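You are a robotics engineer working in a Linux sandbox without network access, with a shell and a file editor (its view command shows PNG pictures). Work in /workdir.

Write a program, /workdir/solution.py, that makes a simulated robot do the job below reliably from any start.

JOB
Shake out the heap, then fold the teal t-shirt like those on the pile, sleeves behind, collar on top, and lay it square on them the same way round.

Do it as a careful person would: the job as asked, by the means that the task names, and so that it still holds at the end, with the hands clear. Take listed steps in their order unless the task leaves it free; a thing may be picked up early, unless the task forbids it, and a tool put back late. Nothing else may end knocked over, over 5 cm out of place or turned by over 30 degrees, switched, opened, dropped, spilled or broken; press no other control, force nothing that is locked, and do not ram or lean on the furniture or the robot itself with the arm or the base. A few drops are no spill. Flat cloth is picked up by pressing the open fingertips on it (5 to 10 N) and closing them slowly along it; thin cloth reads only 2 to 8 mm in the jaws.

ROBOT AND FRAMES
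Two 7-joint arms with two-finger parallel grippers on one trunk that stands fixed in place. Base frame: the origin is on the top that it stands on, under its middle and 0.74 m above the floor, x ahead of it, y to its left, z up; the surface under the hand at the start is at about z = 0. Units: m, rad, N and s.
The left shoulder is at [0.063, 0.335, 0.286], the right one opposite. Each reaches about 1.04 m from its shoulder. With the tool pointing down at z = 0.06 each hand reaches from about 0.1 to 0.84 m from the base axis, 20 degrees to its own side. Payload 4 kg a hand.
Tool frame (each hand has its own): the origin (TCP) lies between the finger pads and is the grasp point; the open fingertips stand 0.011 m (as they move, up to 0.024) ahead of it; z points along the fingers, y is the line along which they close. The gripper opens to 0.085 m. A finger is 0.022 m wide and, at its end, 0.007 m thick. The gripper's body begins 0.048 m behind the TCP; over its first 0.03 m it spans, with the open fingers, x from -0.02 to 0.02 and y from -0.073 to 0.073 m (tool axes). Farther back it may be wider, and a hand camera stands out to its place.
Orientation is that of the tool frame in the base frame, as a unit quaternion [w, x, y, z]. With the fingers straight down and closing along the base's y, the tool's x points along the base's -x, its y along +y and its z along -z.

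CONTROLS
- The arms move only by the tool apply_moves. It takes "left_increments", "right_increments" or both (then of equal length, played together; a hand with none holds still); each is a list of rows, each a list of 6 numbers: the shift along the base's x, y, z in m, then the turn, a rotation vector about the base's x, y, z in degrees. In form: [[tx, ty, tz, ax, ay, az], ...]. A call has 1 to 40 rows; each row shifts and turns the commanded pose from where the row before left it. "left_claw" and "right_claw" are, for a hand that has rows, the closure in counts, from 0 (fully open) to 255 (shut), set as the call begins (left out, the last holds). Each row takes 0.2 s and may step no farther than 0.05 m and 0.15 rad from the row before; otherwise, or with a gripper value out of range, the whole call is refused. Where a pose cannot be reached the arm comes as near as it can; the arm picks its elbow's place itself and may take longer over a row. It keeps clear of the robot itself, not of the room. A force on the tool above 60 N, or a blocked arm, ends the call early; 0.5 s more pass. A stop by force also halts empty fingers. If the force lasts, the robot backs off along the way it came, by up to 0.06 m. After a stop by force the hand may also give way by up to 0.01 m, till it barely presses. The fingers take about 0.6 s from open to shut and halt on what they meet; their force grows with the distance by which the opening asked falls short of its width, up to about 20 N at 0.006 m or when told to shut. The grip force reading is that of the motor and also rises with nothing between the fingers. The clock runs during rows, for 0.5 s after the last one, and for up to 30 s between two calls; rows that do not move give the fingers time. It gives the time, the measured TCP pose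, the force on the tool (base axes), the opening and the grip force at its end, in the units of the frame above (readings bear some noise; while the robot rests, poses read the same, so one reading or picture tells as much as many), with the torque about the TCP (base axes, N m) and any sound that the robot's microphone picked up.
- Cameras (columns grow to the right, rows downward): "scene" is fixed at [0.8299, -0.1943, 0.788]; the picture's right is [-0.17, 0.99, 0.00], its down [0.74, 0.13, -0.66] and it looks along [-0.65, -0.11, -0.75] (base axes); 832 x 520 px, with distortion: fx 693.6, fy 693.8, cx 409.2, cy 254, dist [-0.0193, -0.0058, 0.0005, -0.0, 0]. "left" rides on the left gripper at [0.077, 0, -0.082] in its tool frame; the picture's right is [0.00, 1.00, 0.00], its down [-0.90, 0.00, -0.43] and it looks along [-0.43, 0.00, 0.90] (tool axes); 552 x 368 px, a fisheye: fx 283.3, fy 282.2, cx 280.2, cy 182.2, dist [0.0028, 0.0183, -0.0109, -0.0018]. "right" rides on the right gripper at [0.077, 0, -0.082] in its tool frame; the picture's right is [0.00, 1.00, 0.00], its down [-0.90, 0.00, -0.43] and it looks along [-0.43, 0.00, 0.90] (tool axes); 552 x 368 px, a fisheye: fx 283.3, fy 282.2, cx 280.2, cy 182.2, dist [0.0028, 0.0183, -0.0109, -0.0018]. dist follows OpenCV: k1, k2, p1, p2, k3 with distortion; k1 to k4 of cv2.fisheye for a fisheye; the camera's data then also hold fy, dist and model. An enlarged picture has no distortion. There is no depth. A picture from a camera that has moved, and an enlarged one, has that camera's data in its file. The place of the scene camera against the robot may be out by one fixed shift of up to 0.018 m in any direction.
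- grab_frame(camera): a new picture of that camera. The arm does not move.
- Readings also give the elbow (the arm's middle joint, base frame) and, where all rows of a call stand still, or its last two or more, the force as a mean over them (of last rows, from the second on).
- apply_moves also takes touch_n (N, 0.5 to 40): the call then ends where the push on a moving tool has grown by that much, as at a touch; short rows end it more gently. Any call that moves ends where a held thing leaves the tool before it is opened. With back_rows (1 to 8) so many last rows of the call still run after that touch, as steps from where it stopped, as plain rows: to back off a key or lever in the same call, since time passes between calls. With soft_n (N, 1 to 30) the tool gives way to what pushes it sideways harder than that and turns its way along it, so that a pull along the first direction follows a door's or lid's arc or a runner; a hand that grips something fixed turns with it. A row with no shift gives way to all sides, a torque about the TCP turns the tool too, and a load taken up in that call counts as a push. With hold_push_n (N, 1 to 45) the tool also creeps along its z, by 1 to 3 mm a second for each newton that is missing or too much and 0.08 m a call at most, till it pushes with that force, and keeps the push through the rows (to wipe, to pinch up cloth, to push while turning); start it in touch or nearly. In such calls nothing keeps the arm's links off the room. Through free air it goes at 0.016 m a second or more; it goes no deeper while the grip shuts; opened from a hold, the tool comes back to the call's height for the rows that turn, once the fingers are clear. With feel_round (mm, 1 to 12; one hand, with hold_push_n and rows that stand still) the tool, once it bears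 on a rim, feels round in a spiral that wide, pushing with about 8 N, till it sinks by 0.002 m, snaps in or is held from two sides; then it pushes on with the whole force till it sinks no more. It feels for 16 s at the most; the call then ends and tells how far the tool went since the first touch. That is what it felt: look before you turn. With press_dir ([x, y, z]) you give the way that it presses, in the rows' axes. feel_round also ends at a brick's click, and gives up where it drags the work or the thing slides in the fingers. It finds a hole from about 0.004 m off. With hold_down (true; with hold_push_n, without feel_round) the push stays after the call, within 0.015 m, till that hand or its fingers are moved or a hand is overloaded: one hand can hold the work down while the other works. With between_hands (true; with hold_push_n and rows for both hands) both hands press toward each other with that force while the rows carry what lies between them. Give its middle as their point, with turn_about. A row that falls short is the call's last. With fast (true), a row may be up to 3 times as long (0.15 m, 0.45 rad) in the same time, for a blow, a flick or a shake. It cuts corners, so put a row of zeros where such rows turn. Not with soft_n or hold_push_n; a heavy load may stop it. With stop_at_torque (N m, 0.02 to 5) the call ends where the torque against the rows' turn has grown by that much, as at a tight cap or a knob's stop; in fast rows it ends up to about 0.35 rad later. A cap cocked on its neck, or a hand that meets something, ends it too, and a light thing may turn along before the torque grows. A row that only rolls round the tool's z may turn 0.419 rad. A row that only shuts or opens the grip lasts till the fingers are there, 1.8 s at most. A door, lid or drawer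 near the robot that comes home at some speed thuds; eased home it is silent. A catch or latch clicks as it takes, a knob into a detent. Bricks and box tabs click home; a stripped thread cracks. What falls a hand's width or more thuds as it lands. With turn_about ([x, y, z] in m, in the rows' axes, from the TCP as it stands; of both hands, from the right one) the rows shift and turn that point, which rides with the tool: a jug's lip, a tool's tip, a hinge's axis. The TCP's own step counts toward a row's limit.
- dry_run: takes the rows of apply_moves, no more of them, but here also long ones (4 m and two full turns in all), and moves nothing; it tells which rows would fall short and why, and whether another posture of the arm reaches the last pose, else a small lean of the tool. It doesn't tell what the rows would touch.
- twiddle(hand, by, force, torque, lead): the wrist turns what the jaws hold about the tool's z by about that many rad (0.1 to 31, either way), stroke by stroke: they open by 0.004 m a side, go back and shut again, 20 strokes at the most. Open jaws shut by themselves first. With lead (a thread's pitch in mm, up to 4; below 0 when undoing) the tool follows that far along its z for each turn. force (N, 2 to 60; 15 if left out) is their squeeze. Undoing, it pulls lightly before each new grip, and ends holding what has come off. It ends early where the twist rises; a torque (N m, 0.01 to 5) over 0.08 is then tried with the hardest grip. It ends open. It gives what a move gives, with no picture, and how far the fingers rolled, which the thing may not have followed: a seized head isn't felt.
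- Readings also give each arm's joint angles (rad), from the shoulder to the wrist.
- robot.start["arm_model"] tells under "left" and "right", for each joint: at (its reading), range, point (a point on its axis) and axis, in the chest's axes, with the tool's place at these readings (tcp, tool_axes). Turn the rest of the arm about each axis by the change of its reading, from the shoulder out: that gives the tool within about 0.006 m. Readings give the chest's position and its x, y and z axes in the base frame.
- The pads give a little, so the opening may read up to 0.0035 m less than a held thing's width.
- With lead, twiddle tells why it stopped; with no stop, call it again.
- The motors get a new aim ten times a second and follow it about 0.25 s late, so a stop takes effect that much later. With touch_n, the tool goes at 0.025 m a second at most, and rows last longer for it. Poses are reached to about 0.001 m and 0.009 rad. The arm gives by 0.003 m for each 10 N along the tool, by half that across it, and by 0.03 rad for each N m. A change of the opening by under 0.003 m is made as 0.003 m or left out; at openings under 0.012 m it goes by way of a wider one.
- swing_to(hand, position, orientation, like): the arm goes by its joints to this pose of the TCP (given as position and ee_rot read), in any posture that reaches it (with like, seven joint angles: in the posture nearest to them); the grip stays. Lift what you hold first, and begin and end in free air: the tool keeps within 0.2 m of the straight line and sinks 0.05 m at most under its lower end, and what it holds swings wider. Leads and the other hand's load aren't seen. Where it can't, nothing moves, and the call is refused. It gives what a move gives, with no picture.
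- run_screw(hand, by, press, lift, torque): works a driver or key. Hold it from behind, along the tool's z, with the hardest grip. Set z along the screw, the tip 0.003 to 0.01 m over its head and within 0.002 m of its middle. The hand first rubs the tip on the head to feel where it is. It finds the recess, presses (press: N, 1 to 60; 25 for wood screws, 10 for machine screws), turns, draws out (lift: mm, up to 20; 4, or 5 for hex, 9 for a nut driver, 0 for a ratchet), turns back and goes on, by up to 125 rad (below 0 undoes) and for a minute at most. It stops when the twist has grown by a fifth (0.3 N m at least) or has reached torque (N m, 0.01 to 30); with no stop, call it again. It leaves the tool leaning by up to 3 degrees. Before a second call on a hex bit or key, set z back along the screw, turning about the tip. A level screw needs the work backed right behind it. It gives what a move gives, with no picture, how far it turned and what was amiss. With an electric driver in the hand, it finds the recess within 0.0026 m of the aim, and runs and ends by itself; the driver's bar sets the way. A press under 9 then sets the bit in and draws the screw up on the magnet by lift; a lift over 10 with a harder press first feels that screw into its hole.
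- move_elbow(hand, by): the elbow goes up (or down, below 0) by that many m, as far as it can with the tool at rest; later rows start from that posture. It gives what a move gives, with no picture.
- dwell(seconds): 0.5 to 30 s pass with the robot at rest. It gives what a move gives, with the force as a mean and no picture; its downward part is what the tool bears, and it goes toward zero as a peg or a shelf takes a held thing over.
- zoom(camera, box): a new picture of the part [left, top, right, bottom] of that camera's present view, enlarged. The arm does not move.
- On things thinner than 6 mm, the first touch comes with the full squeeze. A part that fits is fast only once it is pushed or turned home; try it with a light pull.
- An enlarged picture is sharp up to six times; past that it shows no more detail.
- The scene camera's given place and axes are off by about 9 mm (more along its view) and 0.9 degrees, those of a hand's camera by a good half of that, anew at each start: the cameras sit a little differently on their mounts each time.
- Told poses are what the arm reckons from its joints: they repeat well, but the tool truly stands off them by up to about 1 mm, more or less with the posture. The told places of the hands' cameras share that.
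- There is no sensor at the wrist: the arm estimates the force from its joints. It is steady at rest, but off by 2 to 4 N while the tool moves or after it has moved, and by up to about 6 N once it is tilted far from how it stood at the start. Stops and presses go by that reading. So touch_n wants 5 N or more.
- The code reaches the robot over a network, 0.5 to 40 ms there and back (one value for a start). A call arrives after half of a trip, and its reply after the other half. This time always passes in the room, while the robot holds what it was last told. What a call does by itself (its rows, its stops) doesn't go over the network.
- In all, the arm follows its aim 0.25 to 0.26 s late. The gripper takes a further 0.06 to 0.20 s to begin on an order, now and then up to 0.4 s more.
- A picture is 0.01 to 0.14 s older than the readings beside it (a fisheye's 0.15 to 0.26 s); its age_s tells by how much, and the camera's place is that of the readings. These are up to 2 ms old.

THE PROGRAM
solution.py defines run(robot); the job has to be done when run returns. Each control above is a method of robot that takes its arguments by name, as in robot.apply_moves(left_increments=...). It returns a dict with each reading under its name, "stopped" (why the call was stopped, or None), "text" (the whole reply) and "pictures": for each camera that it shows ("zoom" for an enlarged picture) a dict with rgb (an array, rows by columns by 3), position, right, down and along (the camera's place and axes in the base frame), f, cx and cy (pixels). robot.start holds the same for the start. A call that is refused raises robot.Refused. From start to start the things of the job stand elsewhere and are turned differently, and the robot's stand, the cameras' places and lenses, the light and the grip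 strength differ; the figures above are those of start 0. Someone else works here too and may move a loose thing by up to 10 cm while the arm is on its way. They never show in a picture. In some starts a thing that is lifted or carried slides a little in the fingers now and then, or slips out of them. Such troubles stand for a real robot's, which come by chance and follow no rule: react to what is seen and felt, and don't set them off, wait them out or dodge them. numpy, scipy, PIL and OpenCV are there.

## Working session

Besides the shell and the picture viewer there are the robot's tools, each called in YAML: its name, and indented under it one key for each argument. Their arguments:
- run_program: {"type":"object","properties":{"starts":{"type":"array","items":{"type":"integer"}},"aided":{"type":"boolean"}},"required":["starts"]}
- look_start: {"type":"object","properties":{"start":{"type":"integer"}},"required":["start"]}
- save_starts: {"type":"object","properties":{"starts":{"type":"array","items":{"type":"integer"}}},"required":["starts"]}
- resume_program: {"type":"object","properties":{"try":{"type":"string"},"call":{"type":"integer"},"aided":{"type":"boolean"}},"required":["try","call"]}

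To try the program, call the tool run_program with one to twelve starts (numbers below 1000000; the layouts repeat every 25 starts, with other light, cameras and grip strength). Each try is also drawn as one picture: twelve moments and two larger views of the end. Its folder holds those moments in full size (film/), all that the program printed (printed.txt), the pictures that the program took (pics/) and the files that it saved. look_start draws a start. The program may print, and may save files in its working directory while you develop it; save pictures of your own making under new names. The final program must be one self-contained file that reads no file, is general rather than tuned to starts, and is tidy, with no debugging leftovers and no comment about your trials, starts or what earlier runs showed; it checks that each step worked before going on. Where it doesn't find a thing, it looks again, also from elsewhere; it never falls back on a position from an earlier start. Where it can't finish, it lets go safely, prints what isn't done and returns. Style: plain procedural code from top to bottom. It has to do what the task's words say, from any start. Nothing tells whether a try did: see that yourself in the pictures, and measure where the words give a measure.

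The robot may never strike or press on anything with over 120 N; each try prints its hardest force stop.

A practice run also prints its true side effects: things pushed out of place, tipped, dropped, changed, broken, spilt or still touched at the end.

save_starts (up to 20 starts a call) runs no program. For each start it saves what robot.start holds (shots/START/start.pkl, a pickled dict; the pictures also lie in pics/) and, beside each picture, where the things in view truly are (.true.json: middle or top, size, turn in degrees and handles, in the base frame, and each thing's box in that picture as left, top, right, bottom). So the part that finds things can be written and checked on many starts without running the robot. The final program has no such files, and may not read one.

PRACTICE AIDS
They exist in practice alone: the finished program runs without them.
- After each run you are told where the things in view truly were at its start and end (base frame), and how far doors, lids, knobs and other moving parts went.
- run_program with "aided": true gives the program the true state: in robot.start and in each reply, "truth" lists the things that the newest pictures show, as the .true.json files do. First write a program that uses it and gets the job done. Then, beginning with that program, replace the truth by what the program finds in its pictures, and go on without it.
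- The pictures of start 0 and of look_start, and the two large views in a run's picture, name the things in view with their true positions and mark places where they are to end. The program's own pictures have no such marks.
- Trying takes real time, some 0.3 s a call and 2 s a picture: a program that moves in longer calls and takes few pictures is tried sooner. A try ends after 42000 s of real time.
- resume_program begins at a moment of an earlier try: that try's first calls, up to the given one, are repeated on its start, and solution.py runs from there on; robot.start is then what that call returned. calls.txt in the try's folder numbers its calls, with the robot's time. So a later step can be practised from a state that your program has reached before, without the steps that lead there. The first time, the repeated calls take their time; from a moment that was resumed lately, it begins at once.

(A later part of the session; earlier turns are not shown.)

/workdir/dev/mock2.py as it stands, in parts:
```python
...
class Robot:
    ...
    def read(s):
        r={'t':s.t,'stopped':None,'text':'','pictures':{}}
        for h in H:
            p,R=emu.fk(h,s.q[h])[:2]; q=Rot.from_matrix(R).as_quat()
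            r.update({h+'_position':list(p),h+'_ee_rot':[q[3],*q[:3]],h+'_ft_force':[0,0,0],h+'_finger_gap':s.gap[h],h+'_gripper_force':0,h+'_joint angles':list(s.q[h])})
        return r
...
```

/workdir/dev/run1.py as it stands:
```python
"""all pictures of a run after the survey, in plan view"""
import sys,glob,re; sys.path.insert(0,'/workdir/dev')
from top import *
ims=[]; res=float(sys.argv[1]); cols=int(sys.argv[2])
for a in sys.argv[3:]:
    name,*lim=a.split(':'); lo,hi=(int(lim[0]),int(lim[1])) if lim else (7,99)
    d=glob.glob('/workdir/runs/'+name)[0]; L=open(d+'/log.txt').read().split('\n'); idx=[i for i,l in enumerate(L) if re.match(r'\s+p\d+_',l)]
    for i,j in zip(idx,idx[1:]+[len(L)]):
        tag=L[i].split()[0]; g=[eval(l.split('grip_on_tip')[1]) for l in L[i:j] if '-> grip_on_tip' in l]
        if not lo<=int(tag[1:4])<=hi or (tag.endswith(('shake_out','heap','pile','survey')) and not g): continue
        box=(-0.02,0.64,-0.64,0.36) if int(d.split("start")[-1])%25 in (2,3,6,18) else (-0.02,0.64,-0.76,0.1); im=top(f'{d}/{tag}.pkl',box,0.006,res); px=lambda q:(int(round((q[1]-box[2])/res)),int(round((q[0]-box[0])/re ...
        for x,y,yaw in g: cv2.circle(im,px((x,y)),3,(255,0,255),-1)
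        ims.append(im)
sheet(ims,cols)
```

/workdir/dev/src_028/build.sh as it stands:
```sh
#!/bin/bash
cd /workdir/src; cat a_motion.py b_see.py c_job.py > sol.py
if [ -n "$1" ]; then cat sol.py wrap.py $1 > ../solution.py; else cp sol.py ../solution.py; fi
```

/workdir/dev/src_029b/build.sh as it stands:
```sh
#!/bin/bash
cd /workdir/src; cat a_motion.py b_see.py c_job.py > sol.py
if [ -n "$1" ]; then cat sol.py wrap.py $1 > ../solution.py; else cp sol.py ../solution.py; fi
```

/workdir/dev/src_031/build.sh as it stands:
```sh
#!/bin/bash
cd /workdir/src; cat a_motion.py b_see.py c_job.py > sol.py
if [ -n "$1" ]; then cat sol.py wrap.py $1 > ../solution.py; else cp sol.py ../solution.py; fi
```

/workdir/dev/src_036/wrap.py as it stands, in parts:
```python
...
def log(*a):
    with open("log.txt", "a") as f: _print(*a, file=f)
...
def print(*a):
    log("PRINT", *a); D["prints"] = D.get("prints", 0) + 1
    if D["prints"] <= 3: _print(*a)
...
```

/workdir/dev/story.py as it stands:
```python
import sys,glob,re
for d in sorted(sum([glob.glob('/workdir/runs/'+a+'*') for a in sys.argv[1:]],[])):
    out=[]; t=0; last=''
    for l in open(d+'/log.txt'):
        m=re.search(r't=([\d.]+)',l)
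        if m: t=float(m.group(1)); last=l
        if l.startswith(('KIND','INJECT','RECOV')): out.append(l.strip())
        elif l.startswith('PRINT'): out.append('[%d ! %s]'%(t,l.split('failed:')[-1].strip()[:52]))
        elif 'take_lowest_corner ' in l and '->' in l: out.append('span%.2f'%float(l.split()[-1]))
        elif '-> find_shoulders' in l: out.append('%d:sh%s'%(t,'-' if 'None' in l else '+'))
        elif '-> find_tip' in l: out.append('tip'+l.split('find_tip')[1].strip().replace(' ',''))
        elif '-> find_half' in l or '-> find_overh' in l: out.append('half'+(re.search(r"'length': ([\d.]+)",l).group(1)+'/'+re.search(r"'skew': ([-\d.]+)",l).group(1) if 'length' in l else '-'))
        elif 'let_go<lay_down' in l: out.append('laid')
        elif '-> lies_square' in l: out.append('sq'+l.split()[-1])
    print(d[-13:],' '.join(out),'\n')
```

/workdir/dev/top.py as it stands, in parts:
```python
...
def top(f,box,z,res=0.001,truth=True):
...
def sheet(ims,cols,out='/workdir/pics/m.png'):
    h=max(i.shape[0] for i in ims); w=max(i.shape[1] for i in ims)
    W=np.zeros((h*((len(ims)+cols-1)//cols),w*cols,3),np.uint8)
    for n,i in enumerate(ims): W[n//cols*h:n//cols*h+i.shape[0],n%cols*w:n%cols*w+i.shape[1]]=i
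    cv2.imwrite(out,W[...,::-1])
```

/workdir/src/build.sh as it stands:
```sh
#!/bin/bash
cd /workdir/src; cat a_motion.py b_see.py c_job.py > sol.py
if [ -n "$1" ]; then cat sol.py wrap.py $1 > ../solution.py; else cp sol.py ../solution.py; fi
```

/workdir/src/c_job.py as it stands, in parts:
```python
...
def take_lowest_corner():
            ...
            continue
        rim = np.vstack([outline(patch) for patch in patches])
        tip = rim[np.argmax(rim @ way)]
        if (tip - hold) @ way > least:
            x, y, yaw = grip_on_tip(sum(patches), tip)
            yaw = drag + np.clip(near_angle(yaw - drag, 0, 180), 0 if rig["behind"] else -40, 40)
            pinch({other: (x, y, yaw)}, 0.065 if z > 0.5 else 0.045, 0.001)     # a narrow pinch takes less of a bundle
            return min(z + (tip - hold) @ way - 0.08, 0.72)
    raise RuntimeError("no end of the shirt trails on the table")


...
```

run_program:
  starts: [1700,1701,1702,1703,1704,1705,1706,1718,1727,1728,1731,1743]
  aided: true

```text
start 1700: the program ran to its end; ended at 413 s after 221 calls; force stops 0; side effects: none; picture: runs/037_start1700/film.png
truly, at the start (base frame, m): teal t-shirt middle [0.36, -0.294, 0.041], its own corners (two of the hem, then the upper outer ends) [[0.347, -0.199, 0.009], [0.382, -0.302, 0.001], [0.253, -0.208, 0.008], [0.424, -0.218, 0.001]], the middle of its top edge [0.325, -0.4, 0.004], 12% lying open; folded teal t-shirt middle [0.367, 0.128, 0.029], turned 93.0 degrees; folded teal t-shirt middle [0.352, 0.12, 0.009], turned 90.0 degrees
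truly, at the end (base frame, m): teal t-shirt middle [0.36, -0.403, 0.009], its own corners (two of the hem, then the upper outer ends) [[0.211, -0.638, 0.002], [0.221, -0.2, 0.002], [0.347, -0.145, 0.001], [0.346, -0.639, 0.015]], the middle of its top edge [0.171, -0.392, 0.002], 49% lying open; folded teal t-shirt middle [0.367, 0.127, 0.029], turned 93.0 degrees; folded teal t-shirt middle [0.352, 0.12, 0.009], turned 90.0 degrees
dev time limit

start 1701: the program ran to its end; ended at 679 s after 367 calls; force stops 0; side effects: none; picture: runs/037_start1701/film.png
truly, at the start (base frame, m): teal t-shirt middle [0.36, -0.294, 0.041], its own corners (two of the hem, then the upper outer ends) [[0.347, -0.199, 0.009], [0.382, -0.302, 0.001], [0.253, -0.208, 0.008], [0.424, -0.218, 0.001]], the middle of its top edge [0.325, -0.4, 0.004], 12% lying open; folded teal t-shirt middle [0.361, 0.111, 0.029], turned 91.0 degrees; folded teal t-shirt middle [0.344, 0.106, 0.009], turned 88.0 degrees
truly, at the end (base frame, m): teal t-shirt middle [0.36, -0.398, 0.008], its own corners (two of the hem, then the upper outer ends) [[0.203, -0.64, 0.003], [0.202, -0.171, 0.002], [0.356, -0.099, 0.009], [0.326, -0.665, 0.001]], the middle of its top edge [0.171, -0.39, 0.002], 51% lying open; folded teal t-shirt middle [0.361, 0.111, 0.029], turned 91.0 degrees; folded teal t-shirt middle [0.344, 0.106, 0.009], turned 88.0 degrees
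dev time limit

start 1702: the program ran to its end; ended at 761 s after 396 calls; force stops 0; side effects: tee pile is still touched; staff tee is still touched; picture: runs/037_start1702/film.png
truly, at the start (base frame, m): teal t-shirt middle [-0.188, 0.038, 0.041], its own corners (two of the hem, then the upper outer ends) [[-0.246, -0.038, 0.009], [-0.198, 0.06, 0.001], [-0.173, -0.099, 0.008], [-0.287, 0.03, 0.001]], the middle of its top edge [-0.088, 0.089, 0.004], 12% lying open
truly, at the end (base frame, m): teal t-shirt middle [-0.316, -0.182, 0.267], its own corners (two of the hem, then the upper outer ends) [[-0.363, -0.117, 0.11], [-0.44, -0.097, 0.002], [-0.306, -0.113, 0.016], [-0.304, -0.183, 0.634]], the middle of its top edge [-0.248, -0.168, 0.347], 9% lying open; folded teal t-shirt middle [-0.493, -0.281, 0.009], turned -137.0 degrees; folded teal t-shirt middle [-0.509, -0.273, 0.029], turned -134.0 degrees
dev time limit

start 1703: the program ran to its end; ended at 666 s after 360 calls; force stops 0; side effects: none; picture: runs/037_start1703/film.png
truly, at the start (base frame, m): teal t-shirt middle [-0.188, 0.038, 0.041], its own corners (two of the hem, then the upper outer ends) [[-0.246, -0.038, 0.009], [-0.198, 0.06, 0.001], [-0.173, -0.099, 0.008], [-0.287, 0.03, 0.001]], the middle of its top edge [-0.088, 0.089, 0.004], 12% lying open
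truly, at the end (base frame, m): teal t-shirt middle [-0.468, -0.241, 0.03], its own corners (two of the hem, then the upper outer ends) [[-0.201, -0.191, 0.002], [-0.511, -0.506, 0.04], [-0.628, -0.431, 0.001], [-0.292, -0.089, 0.001]], the middle of its top edge [-0.339, -0.364, 0.034], 48% lying open
A step failed: injected drop
dev time limit

start 1704: the program ran to its end; ended at 624 s after 352 calls; force stops 0; side effects: none; picture: runs/037_start1704/film.png
truly, at the start (base frame, m): teal t-shirt middle [0.36, -0.294, 0.041], its own corners (two of the hem, then the upper outer ends) [[0.347, -0.199, 0.009], [0.382, -0.302, 0.001], [0.253, -0.208, 0.008], [0.424, -0.218, 0.001]], the middle of its top edge [0.325, -0.4, 0.004], 12% lying open; folded teal t-shirt middle [0.366, 0.117, 0.029], turned 91.0 degrees; folded teal t-shirt middle [0.349, 0.112, 0.009], turned 89.0 degrees
truly, at the end (base frame, m): teal t-shirt middle [0.359, -0.388, 0.009], its own corners (two of the hem, then the upper outer ends) [[0.227, -0.633, 0.002], [0.214, -0.158, 0.002], [0.339, -0.16, 0.007], [0.342, -0.618, 0.003]], the middle of its top edge [0.165, -0.387, 0.004], 50% lying open; folded teal t-shirt middle [0.366, 0.117, 0.029], turned 91.0 degrees; folded teal t-shirt middle [0.349, 0.112, 0.009], turned 89.0 degrees
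A step failed: injected drop
dev time limit

start 1705: the program ran to its end; ended at 444 s after 247 calls; force stops 0; side effects: none; picture: runs/037_start1705/film.png
truly, at the start (base frame, m): teal t-shirt middle [0.36, -0.294, 0.041], its own corners (two of the hem, then the upper outer ends) [[0.347, -0.199, 0.009], [0.382, -0.302, 0.001], [0.253, -0.208, 0.008], [0.424, -0.218, 0.001]], the middle of its top edge [0.325, -0.4, 0.004], 12% lying open; folded teal t-shirt middle [0.37, 0.116, 0.029], turned 91.0 degrees; folded teal t-shirt middle [0.353, 0.112, 0.009], turned 88.0 degrees
truly, at the end (base frame, m): teal t-shirt middle [0.364, -0.398, 0.008], its own corners (two of the hem, then the upper outer ends) [[0.221, -0.646, 0.002], [0.242, -0.209, 0.002], [0.326, -0.107, 0.001], [0.34, -0.641, 0.01]], the middle of its top edge [0.167, -0.39, 0.008], 52% lying open; folded teal t-shirt middle [0.37, 0.116, 0.029], turned 91.0 degrees; folded teal t-shirt middle [0.353, 0.112, 0.009], turned 88.0 degrees
A step failed: injected slip
dev time limit

start 1706: the program ran to its end; ended at 761 s after 384 calls; force stops 0; side effects: staff tee is still touched; picture: runs/037_start1706/film.png
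truly, at the start (base frame, m): teal t-shirt middle [-0.188, 0.038, 0.041], its own corners (two of the hem, then the upper outer ends) [[-0.246, -0.038, 0.009], [-0.198, 0.06, 0.001], [-0.173, -0.099, 0.008], [-0.287, 0.03, 0.001]], the middle of its top edge [-0.088, 0.089, 0.004], 12% lying open
truly, at the end (base frame, m): teal t-shirt middle [-0.271, -0.12, 0.14], its own corners (two of the hem, then the upper outer ends) [[-0.334, 0.002, 0.003], [-0.37, -0.12, 0.025], [-0.289, -0.158, 0.373], [-0.343, 0.028, 0.013]], the middle of its top edge [-0.191, -0.158, 0.106], 11% lying open
dev time limit

start 1718: the program ran to its end; ended at 761 s after 387 calls; force stops 0; side effects: staff tee is still touched; picture: runs/037_start1718/film.png
truly, at the start (base frame, m): teal t-shirt middle [-0.188, 0.038, 0.041], its own corners (two of the hem, then the upper outer ends) [[-0.246, -0.038, 0.009], [-0.198, 0.06, 0.001], [-0.173, -0.099, 0.008], [-0.287, 0.03, 0.001]], the middle of its top edge [-0.088, 0.089, 0.004], 12% lying open
truly, at the end (base frame, m): teal t-shirt middle [-0.473, -0.248, 0.042], its own corners (two of the hem, then the upper outer ends) [[-0.616, -0.233, 0.041], [-0.303, -0.264, 0.041], [-0.249, -0.037, 0.002], [-0.538, -0.448, 0.046]], the middle of its top edge [-0.404, -0.2, 0.064], 39% lying open; folded teal t-shirt middle [-0.487, -0.275, 0.009], turned -136.0 degrees; folded teal t-shirt middle [-0.504, -0.269, 0.029], turned -132.0 degrees
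dev time limit

start 1727: the program ran to its end; ended at 476 s after 249 calls; force stops 0; side effects: none; picture: runs/037_start1727/film.png
truly, at the start (base frame, m): teal t-shirt middle [-0.188, 0.038, 0.041], its own corners (two of the hem, then the upper outer ends) [[-0.246, -0.038, 0.009], [-0.198, 0.06, 0.001], [-0.173, -0.099, 0.008], [-0.287, 0.03, 0.001]], the middle of its top edge [-0.088, 0.089, 0.004], 12% lying open
truly, at the end (base frame, m): teal t-shirt middle [-0.463, -0.229, 0.034], its own corners (two of the hem, then the upper outer ends) [[-0.214, -0.204, 0.006], [-0.523, -0.466, 0.024], [-0.646, -0.431, 0.01], [-0.307, -0.097, 0.006]], the middle of its top edge [-0.346, -0.323, 0.048], 45% lying open
A step failed: injected slip
dev time limit

start 1728: the program ran to its end; ended at 429 s after 225 calls; force stops 0; side effects: none; picture: runs/037_start1728/film.png
truly, at the start (base frame, m): teal t-shirt middle [-0.188, 0.038, 0.041], its own corners (two of the hem, then the upper outer ends) [[-0.246, -0.038, 0.009], [-0.198, 0.06, 0.001], [-0.173, -0.099, 0.008], [-0.287, 0.03, 0.001]], the middle of its top edge [-0.088, 0.089, 0.004], 12% lying open
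truly, at the end (base frame, m): teal t-shirt middle [-0.427, -0.177, 0.031], its own corners (two of the hem, then the upper outer ends) [[-0.316, 0.016, 0.015], [-0.215, -0.173, 0.017], [-0.656, -0.413, 0.001], [-0.335, -0.1, 0.037]], the middle of its top edge [-0.337, -0.366, 0.032], 42% lying open
A step failed: injected slip
dev time limit

start 1731: the program ran to its end; ended at 570 s after 291 calls; force stops 0; side effects: none; picture: runs/037_start1731/film.png
truly, at the start (base frame, m): teal t-shirt middle [-0.188, 0.038, 0.041], its own corners (two of the hem, then the upper outer ends) [[-0.246, -0.038, 0.009], [-0.198, 0.06, 0.001], [-0.173, -0.099, 0.008], [-0.287, 0.03, 0.001]], the middle of its top edge [-0.088, 0.089, 0.004], 12% lying open
truly, at the end (base frame, m): teal t-shirt middle [-0.435, -0.213, 0.032], its own corners (two of the hem, then the upper outer ends) [[-0.188, -0.109, 0.002], [-0.462, -0.448, 0.044], [-0.626, -0.402, 0.002], [-0.215, -0.022, 0.006]], the middle of its top edge [-0.339, -0.327, 0.045], 48% lying open
A step failed: injected drop
A step failed: the fingers got no hold
dev time limit

start 1743: the program ran to its end; ended at 764 s after 390 calls; force stops 0; side effects: staff tee is still touched; picture: runs/037_start1743/film.png
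truly, at the start (base frame, m): teal t-shirt middle [-0.188, 0.038, 0.041], its own corners (two of the hem, then the upper outer ends) [[-0.246, -0.038, 0.009], [-0.198, 0.06, 0.001], [-0.173, -0.099, 0.008], [-0.287, 0.03, 0.001]], the middle of its top edge [-0.088, 0.089, 0.004], 12% lying open
truly, at the end (base frame, m): teal t-shirt middle [-0.266, -0.146, 0.381], its own corners (two of the hem, then the upper outer ends) [[-0.189, -0.091, 0.346], [-0.184, -0.162, 0.129], [-0.285, -0.058, 0.095], [-0.236, -0.224, 0.461]], the middle of its top edge [-0.239, -0.178, 0.296], 9% lying open
A step failed: injected slip
A step failed: the fingers got no hold
A step failed: the fingers got no hold
```

```bash
cd /workdir/src; ./build.sh; cd ../dev; python story.py 037 | sed 's/no end of the shirt trails on the table/no end/g; s/the fingers got no hold/nohold/g; s/! PRINT dev time limit//' | grep . ; cat > run3.py <<'EOF'
"""spread / half pictures only"""
import sys,glob,re; sys.path.insert(0,'/workdir/dev')
from top import *
ims=[]; res=float(sys.argv[1]); cols=int(sys.argv[2])
for a in sys.argv[3:]:
    name,*lim=a.split(':'); lo=int(lim[0]) if lim else 0
    d=glob.glob('/workdir/runs/'+name)[0]; L=open(d+'/log.txt').read().split('\n'); idx=[i for i,l in enumerate(L) if re.match(r'\s+p\d+_',l)]; own=[]
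    for i,j in zip(idx,idx[1:]+[len(L)]):
        tag=L[i].split()[0]; g=[eval(l.split('grip_on_tip')[1]) for l in L[i:j] if '-> grip_on_tip' in l]
        if not tag.endswith('next_step'): continue
        own.append((tag,g))
    for tag,g in own[lo:]:
        box=(-0.02,0.64,-0.64,0.4) if int(d.split("start")[-1])%25 in (2,3,6,18) else (-0.02,0.64,-0.8,0.1)
        im=top(f'{d}/{tag}.pkl',box,0.006,res); px=lambda q:(int(round((q[1]-box[2])/res)),int(round((q[0]-box[0])/res)))
        for x,y,yaw in g: cv2.circle(im,px((x,y)),3,(255,0,255),-1)
        ims.append(im)
sheet(ims,cols)
EOF
python run3.py 0.0028 4 037_start1703:-2 037_start1727:-2 037_start1728:-2 037_start1731:-2
```

```text
037_start1700 KIND final tip[0.224,-0.222] span0.67 111:sh+ half0.3729/-0.0632 sqTrue INJECT final span0.66 301:sh- tip[0.444,-0.126] span0.68 373:sh+ half0.35/0.0157 RECOVERED [412 ] 
037_start1701 KIND half tip[0.23,-0.222] span0.67 111:sh+ INJECT half tip[0.504,-0.16] span0.54 laid span0.72 311:sh- tip[0.1,-0.73] laid span0.60 432:sh- tip[0.37,-0.62] laid span0.69 535:sh- tip[0.558,-0.658] laid span0.71 640:sh+ half0.3519/0.0027 RECOVERED [679 ] 
037_start1702 KIND rope tip[0.232,-0.222] span0.72 INJECT rope True 136:sh- INJECT rope True tip[0.532,-0.51] laid span0.72 INJECT rope False 249:sh- INJECT rope False tip[0.51,-0.49] laid span0.64 366:sh+ half- tip[0.338,-0.214] span0.65 487:sh- tip[0.554,-0.548] laid span0.68 594:sh- tip[0.472,-0.198] span0.72 669:sh+ half- tip[0.31,-0.204] [761 ] 
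037_start1703 KIND heap0 tip[0.236,-0.222] INJECT heap0 [103 ! injected drop] tip[0.26,-0.158] span0.39 laid span0.63 285:sh- tip[0.492,-0.426] laid span0.66 392:sh+ half- tip[0.356,-0.19] span0.61 502:sh- tip[0.526,-0.39] laid span0.72 624:sh+ half0.3399/0 RECOVERED [666 ] 
037_start1704 KIND heap1 tip[0.226,-0.22] INJECT heap1 [75 ! injected drop] tip[0.31,-0.144] span0.61 161:sh- tip[0.558,-0.642] laid span0.72 263:sh- tip[0.1,-0.73] laid span0.60 379:sh- tip[0.448,-0.438] laid span0.71 485:sh- tip[0.512,-0.696] laid span0.72 584:sh+ half0.3596/0.0282 RECOVERED [624 ] 
037_start1705 KIND slipR tip[0.23,-0.222] span0.69 109:sh+ half0.3517/0.0159 INJECT slipR [175 ! injected slip] span0.50 laid span0.71 314:sh- tip[0.404,-0.73] laid span0.72 407:sh+ half0.3576/-0.0071 RECOVERED [444 ] 
037_start1706 KIND half tip[0.234,-0.224] span0.72 141:sh+ INJECT half tip[0.332,-0.244] span0.65 263:sh+ half- tip[0.41,-0.172] span0.57 394:sh- tip[0.502,-0.512] laid span0.71 500:sh- tip[0.486,-0.226] span0.65 575:sh- tip[0.042,-0.062] span0.72 655:sh+ half- tip[0.41,-0.186] [761 ] 
037_start1718 KIND final tip[0.236,-0.222] span0.72 136:sh+ half0.3472/0 sqTrue INJECT final span0.67 315:sh- tip[-0.004,-0.038] span0.67 397:sh- tip[0.376,-0.51] laid span0.68 508:sh- tip[0.47,-0.186] span0.72 588:sh+ half- tip[0.32,-0.228] span0.68 712:sh+ half- tip[0.368,-0.21] [760 ] 
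037_start1727 KIND slipL tip[0.232,-0.222] span0.72 136:sh+ INJECT slipL [150 ! injected slip] span0.69 208:sh- tip[0.456,-0.396] laid span0.72 316:sh+ half- tip[0.414,-0.206] span0.65 433:sh+ half0.3634/0 RECOVERED [475 ] 
037_start1728 KIND slipR tip[0.234,-0.222] span0.72 132:sh+ half0.3603/0 INJECT slipR [198 ! injected slip] laid span0.46 laid span0.72 387:sh+ half0.3588/0 RECOVERED [428 ] 
037_start1731 KIND heap1 tip[0.23,-0.222] INJECT heap1 [101 ! injected drop] tip[0.326,-0.05] span0.54 laid span0.70 276:sh+ half- tip[0.306,-0.214] span0.68 397:sh+ half- tip[0.284,-0.21] span0.71 507:sh+ [528 ! nohold] 531:sh+ half0.356/0 RECOVERED [570 ] 
037_start1743 KIND drop tip[0.238,-0.224] span0.72 132:sh+ half0.3509/0 INJECT drop [200 ! injected slip] [274 ! nohold] [325 ! nohold] laid tip[0.55,-0.144] [407 ! nohold] [452 ! nohold] laid tip[0.47,-0.138] [532 ! nohold] [587 ! nohold] laid tip[0.44,-0.082] [658 ! nohold] [704 ! nohold] laid tip[0.526,-0.17] [763 ] 
```

View /workdir/pics/m.png

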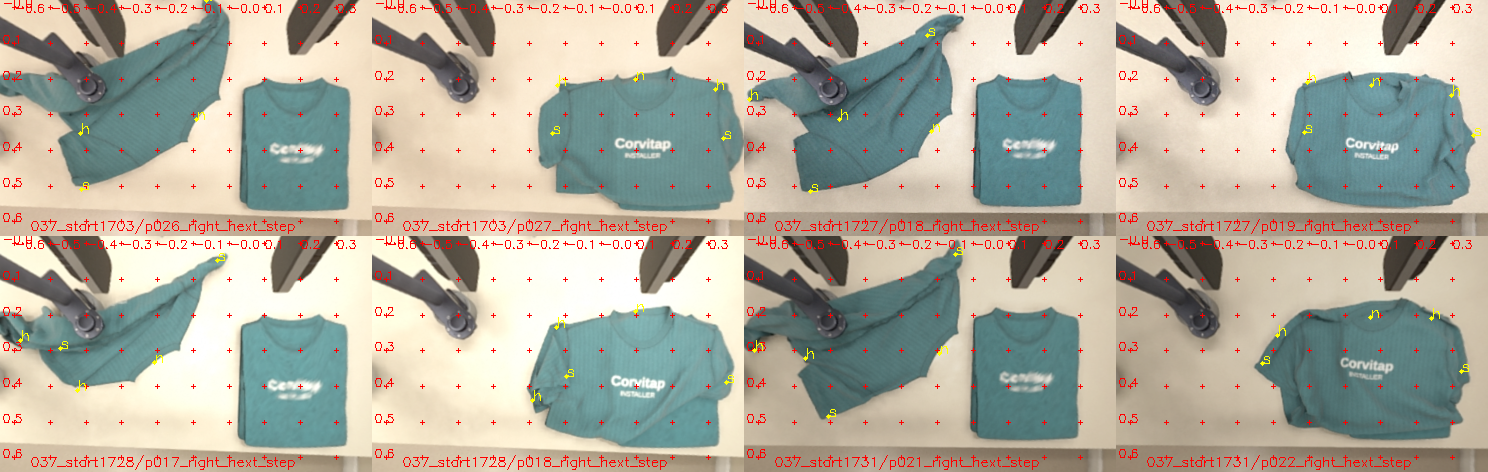

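```bash
cd /workdir/dev; sed -i 's/box=(-0.02,0.64,-0.64,0.4) if/box=(-0.04,0.6,-0.66,0.2) if/' run3.py; sed -i "s/if not tag.endswith('next_step'): continue/if not tag.endswith('next_step') or (os.environ.get('SP') and not any('find_shoulders' in l for l in L[i:j])): continue/; s/^import sys,glob,re;/import os,sys,glob,re;/" run3.py; SP=1 python run3.py 0.0028 5 037_start1702 037_start1703 037_start1706:1 037_start1718:1 037_start1727:1 037_start1731; cp ../pics/m.png ../pics/m2.png; python run1.py 0.0032 4 037_start1743:11:34
```

```text
(no output)
```

View /workdir/pics/m2.png

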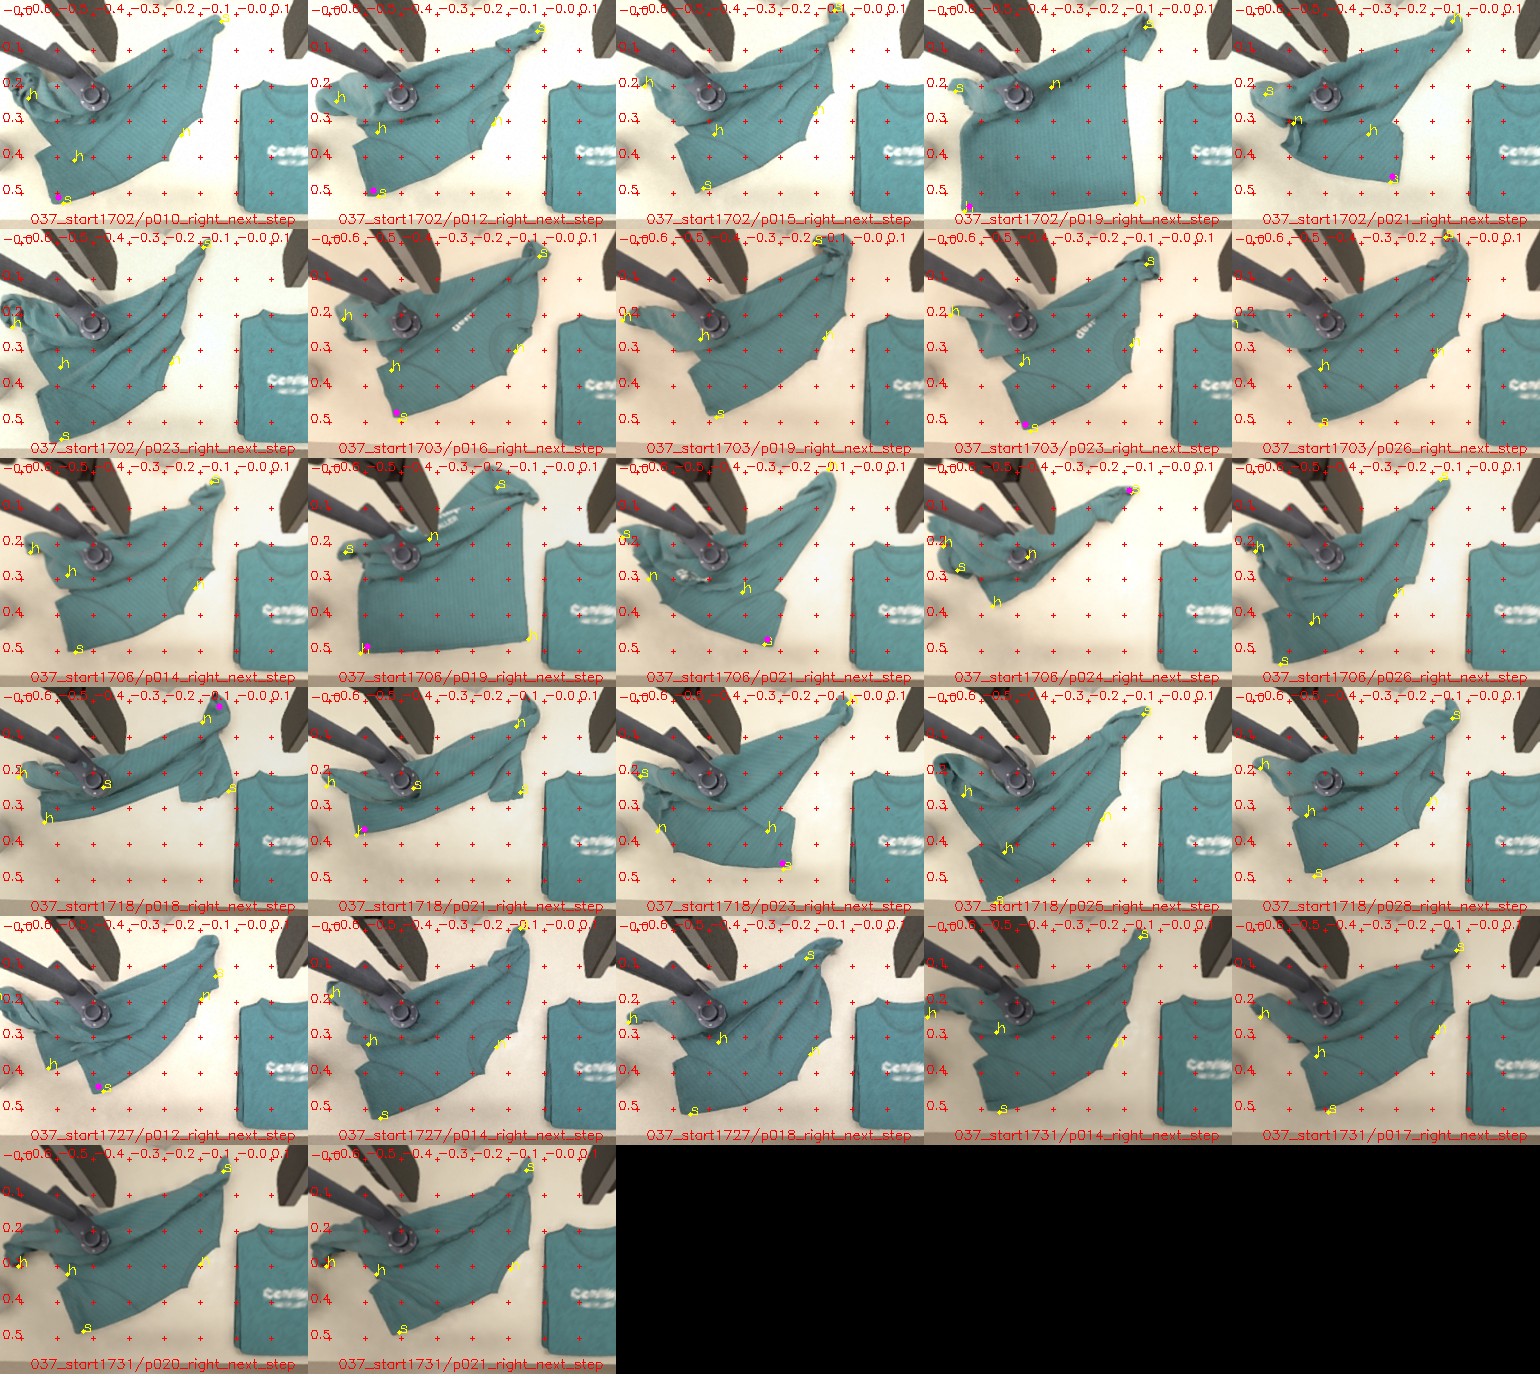

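View /workdir/pics/m.png

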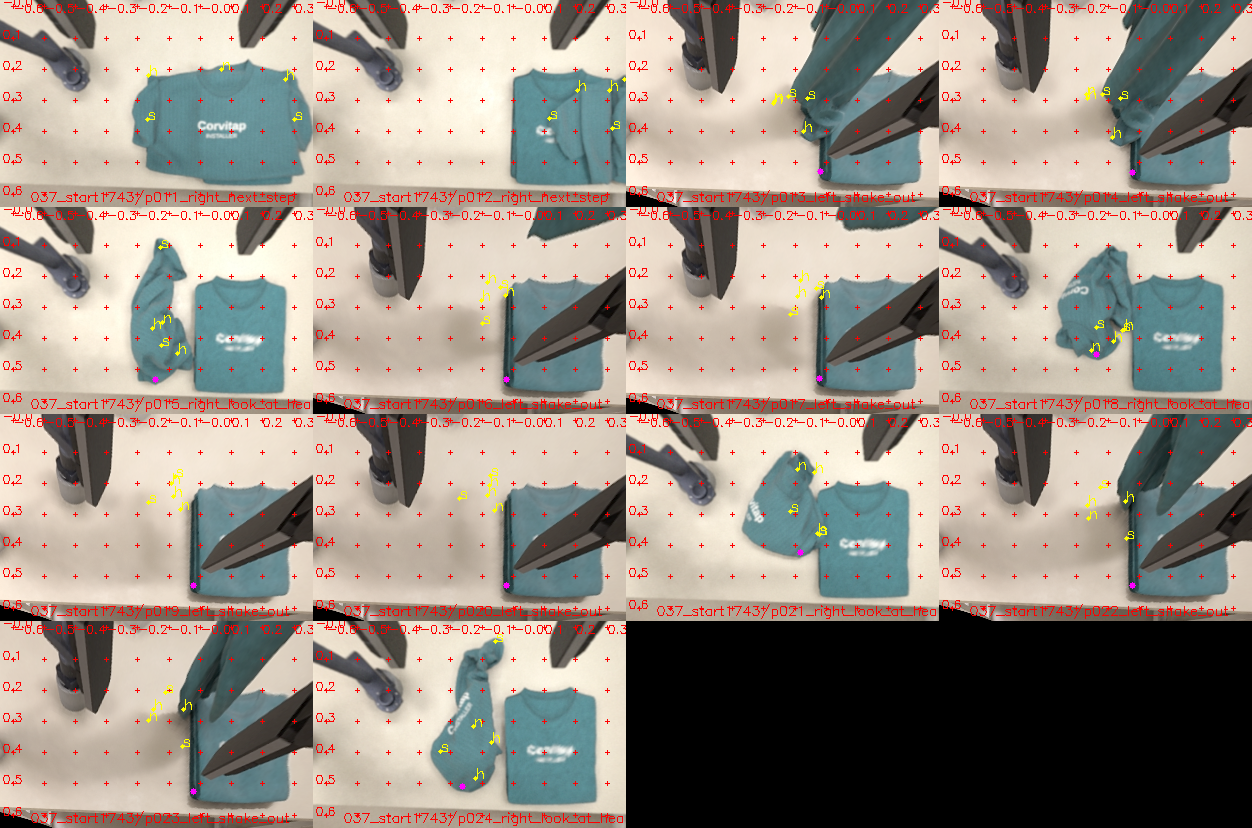

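```bash
cd /workdir/dev; cat > shg.py <<'EOF'
import sys,glob,re,pickle; sys.path.insert(0,'/workdir/dev')
from top import *
ims=[]
for d in sorted(sum([glob.glob('/workdir/runs/'+a+'*') for a in sys.argv[1:]],[])):
    L=open(d+'/log.txt').read().split('\n'); n=0; T=int(d.split('start')[-1])%25 in (2,3,6,18)
    for i,l in enumerate(L):
        if '-> find_shoulders' in l:
            n+=1
            if 'None' in l: continue
            sh=eval(l.split('find_shoulders')[1]); tag=[x.split()[0] for x in L[:i] if re.match(r'\s+p\d+_',x)][-1]
            j=next((k for k in range(i+1,len(L)) if re.match(r'\s+p\d+_',L[k])),None)
            if j is None: continue
            g=[re.findall(r' g([\d.]+)/',x) for x in L[i:j] if 'fold_in_half' in x and ' g' in x]
            g=[x for x in g if max(map(float,x))<12]
            res=[x for x in L[j:j+5] if 'find_half' in x or 'find_overh' in x or 'INJECT' in x]
            ok='?' if not res else ('BAD' if 'None' in res[0] else 'ok')
            print(d[-13:],'T' if T else 'n',n,tag[:4],ok,' '.join('/'.join(x) for x in g[1:][::2]))
            if n>1 and T:
                x,y,_=sh['right']; im=top(f'{d}/{tag}.pkl',(x-0.16,x+0.14,y-0.17,y+0.08),0.005,0.0015,False); cv2.circle(im,(int(0.17/0.0015),int(0.16/0.0015)),3,(255,0,255),-1)
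                b=top(f'{d}/{L[j].split()[0]}.pkl',(0.05,0.65,-0.3,0.4),0.03,0.003); h=min(len(im),len(b)); ims.append(np.hstack([im[:h],b[:h]]))
sheet(ims,4)
EOF
python shg.py 036 037 | sort -k2,3 -s
```

```text
036_start1606 T 1 p010 ok 4.8/2.3 2.0/2.0 2.0/2.0 2.0/2.0
036_start1618 T 1 p010 ok 8.1/2.4 2.4/2.4 2.4/2.4 2.4/2.4
037_start1706 T 1 p010 ok 8.0/2.5 2.5/2.5 2.5/2.5 2.5/2.7
037_start1718 T 1 p010 ok 3.2/6.1 3.2/2.5 3.2/2.5 3.2/2.9
037_start1727 T 1 p010 ? 3.2/2.3 3.2/2.3
037_start1728 T 1 p010 ok 2.8/2.1 2.8/2.1 2.8/2.1 2.8/2.1
037_start1731 T 1 p014 BAD 2.5/7.1 2.5/4.0 2.5/3.1 2.5/3.7
037_start1743 T 1 p010 ok 2.3/2.3 2.3/2.3 2.3/2.3 2.3/2.3
036_start1603 T 2 p030 BAD 2.8/8.4 2.5/4.3 2.5/4.0 2.5/4.0
036_start1606 T 2 p013 BAD 3.2/7.2 3.2/2.9 2.9/2.3 2.9/2.3
037_start1703 T 2 p019 BAD 2.4/5.3 2.4/4.4 2.4/4.1 2.4/4.1
037_start1706 T 2 p014 BAD 6.7/4.5 2.0/3.5 2.0/3.5 2.0/3.5
037_start1728 T 2 p017 ok 6.3/2.1 5.3/2.1 3.5/2.1 3.5/2.4
037_start1731 T 2 p017 BAD 2.5/4.7 2.5/4.7 2.5/4.7
037_start1702 T 3 p015 BAD 2.5/8.7 2.5/7.3 2.5/6.7 2.5/6.7
037_start1727 T 3 p014 BAD 2.7/2.3 2.3/2.3 2.3/2.3 2.3/2.3
037_start1731 T 3 p020 ? 2.5/8.1 2.5/0.0
037_start1703 T 4 p026 ok 2.4/2.4 2.4/2.4 2.4/2.0 2.0/2.0
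037_start1727 T 4 p018 ok 2.3/2.3 2.3/2.3 2.1/2.1 2.3/2.1
037_start1731 T 4 p021 ok 4.7/5.9 4.3/2.8 4.3/2.8 4.7/3.1
037_start1718 T 5 p025 BAD 5.5/5.1 2.5/5.1 2.5/3.2 2.5/3.2
037_start1702 T 6 p023 BAD 7.3/6.7 2.5/5.9 2.5/5.3 2.5/4.8
037_start1706 T 6 p026 BAD 2.5/5.5 2.5/3.5 2.5/3.5
037_start1718 T 6 p028 BAD 2.5/7.6 2.1/6.5 2.1/5.1 2.1/5.5
036_start1604 n 1 p010 ok 7.2/2.4 2.4/2.4 2.4/2.4 2.4/2.4
036_start1605 n 1 p009 ? 2.3/2.3 2.3/2.3
036_start1607 n 1 p009 ok 1.9/2.6 1.9/2.6 1.9/2.6 1.9/2.6
036_start1608 n 1 p009 ok 2.3/2.3 2.3/2.3 2.0/2.3 2.0/2.3
036_start1609 n 1 p009 ok 2.4/2.4 2.4/2.4 2.4/2.4 2.4/2.4
036_start1610 n 1 p009 ok 2.0/2.4 2.0/2.4 2.0/2.4 2.0/2.4
037_start1700 n 1 p009 ok 2.4/3.2 1.9/3.2 1.9/3.2 1.9/3.2
037_start1701 n 1 p009 ok 2.3/2.3 2.3/2.3 2.3/2.3 2.3/2.3
037_start1705 n 1 p009 ok 2.3/2.3 2.3/2.3 2.3/2.3 2.0/2.3
036_start1605 n 2 p011 BAD 3.0/1.9 2.7/1.9 2.7/1.9 2.7/1.9
036_start1600 n 3 p015 ok 2.8/2.4 2.8/2.4 2.4/2.4 2.4/2.4
036_start1601 n 3 p021 ok 2.2/2.2 2.2/2.2 2.2/2.2 2.2/2.2
036_start1605 n 3 p015 ok 3.0/2.3 3.0/2.3 3.0/2.3 3.0/2.3
037_start1700 n 3 p020 ok 1.9/2.4 1.9/2.4 1.9/2.4 1.9/2.4
037_start1705 n 3 p018 ok 2.0/2.3 2.0/2.3 2.0/2.3 2.0/2.3
036_start1610 n 4 p023 ok 2.4/2.4 2.4/2.4 2.4/2.4 2.4/2.4
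036_start1608 n 5 p018 BAD 6.3/2.3 2.6/2.3 2.3/2.3 2.3/2.3
037_start1701 n 5 p023 ok 2.3/2.3 2.3/2.3 2.3/2.3 2.3/2.3
037_start1704 n 5 p023 ok 2.3/2.3 2.3/2.3 2.3/2.3 2.3/2.3
```

View /workdir/pics/m.png

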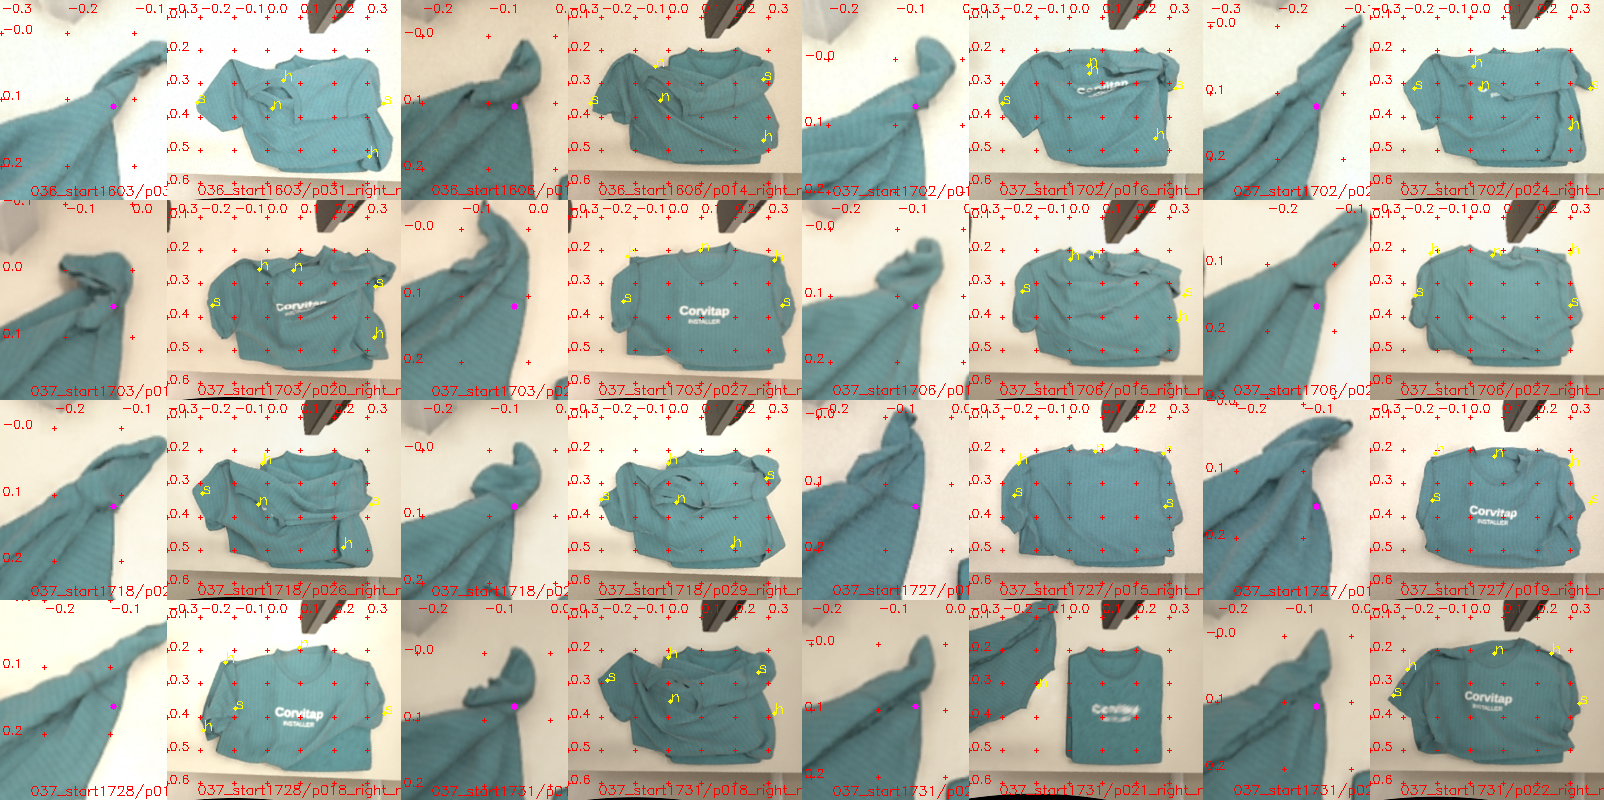

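```bash
cd /workdir; ls; ls src dev; wc -l src/*.py solution.py; cat src/build.sh
```

```text
dev
pics
runs
shots
solution.py
src
start0
dev:
area.py
bias.py
both.py
bulge.py
cfin.py
chalf.py
cmpv.py
cr.py
crim.py
crop.py
cscale.py
cside.py
csize.py
e1.py
e2.py
e3.py
e4.py
e5.py
edges.py
emu.py
est.py
est2.py
est3.py
fin.py
fin2.py
fuzz.py
geo.py
half.py
half2.py
hc.py
heapv.py
hem.py
hsk.py
ikfit.py
jaw.py
kin0.py
l0.py
l1.py
l2.py
lamp.py
leans.py
lg.sh
lib0.py
lost.py
ls2.py
m10.py
m11.py
m12.py
m13.py
m14.py
m5.py
m6.py
m7.py
m8.py
m9.py
maskdiff.py
md2.py
mock.py
mock2.py
mockx.py
mont.py
names.py
nosh.py
off.py
optchk.py
pin.py
plan1.py
pp.py
raw.py
rev.py
run1.py
run2.py
run3.py
seq.py
shg.py
skew.py
sol_029.py
sol_030.py
sol_032.py
sol_034.py
sol_035.py
sol_b.py
spots.py
sq.py
src_010
src_017
src_024
src_028
src_029b
src_031
src_036
story.py
sum.sh
sw.py
sw2.py
tint.py
top.py
tr2.py
tr3.py
tr4.py
tr5.py
trail.py
trip.py
tv.py
vfuzz.py

src:
a_motion.py
b_see.py
build.sh
c_job.py
sol.py
wrap.py
x1.py
x10.py
x2.py
x3.py
x4.py
x5.py
x6.py
x7.py
x8.py
x9.py
   407 src/a_motion.py
   289 src/b_see.py
   425 src/c_job.py
  1121 src/sol.py
    64 src/wrap.py
    21 src/x1.py
    38 src/x10.py
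    29 src/x2.py
    22 src/x3.py
    31 src/x4.py
    53 src/x5.py
    52 src/x6.py
     3 src/x7.py
    35 src/x8.py
    30 src/x9.py
  1121 solution.py
  3741 total
#!/bin/bash
cd /workdir/src; cat a_motion.py b_see.py c_job.py > sol.py
if [ -n "$1" ]; then cat sol.py wrap.py $1 > ../solution.py; else cp sol.py ../solution.py; fi
```

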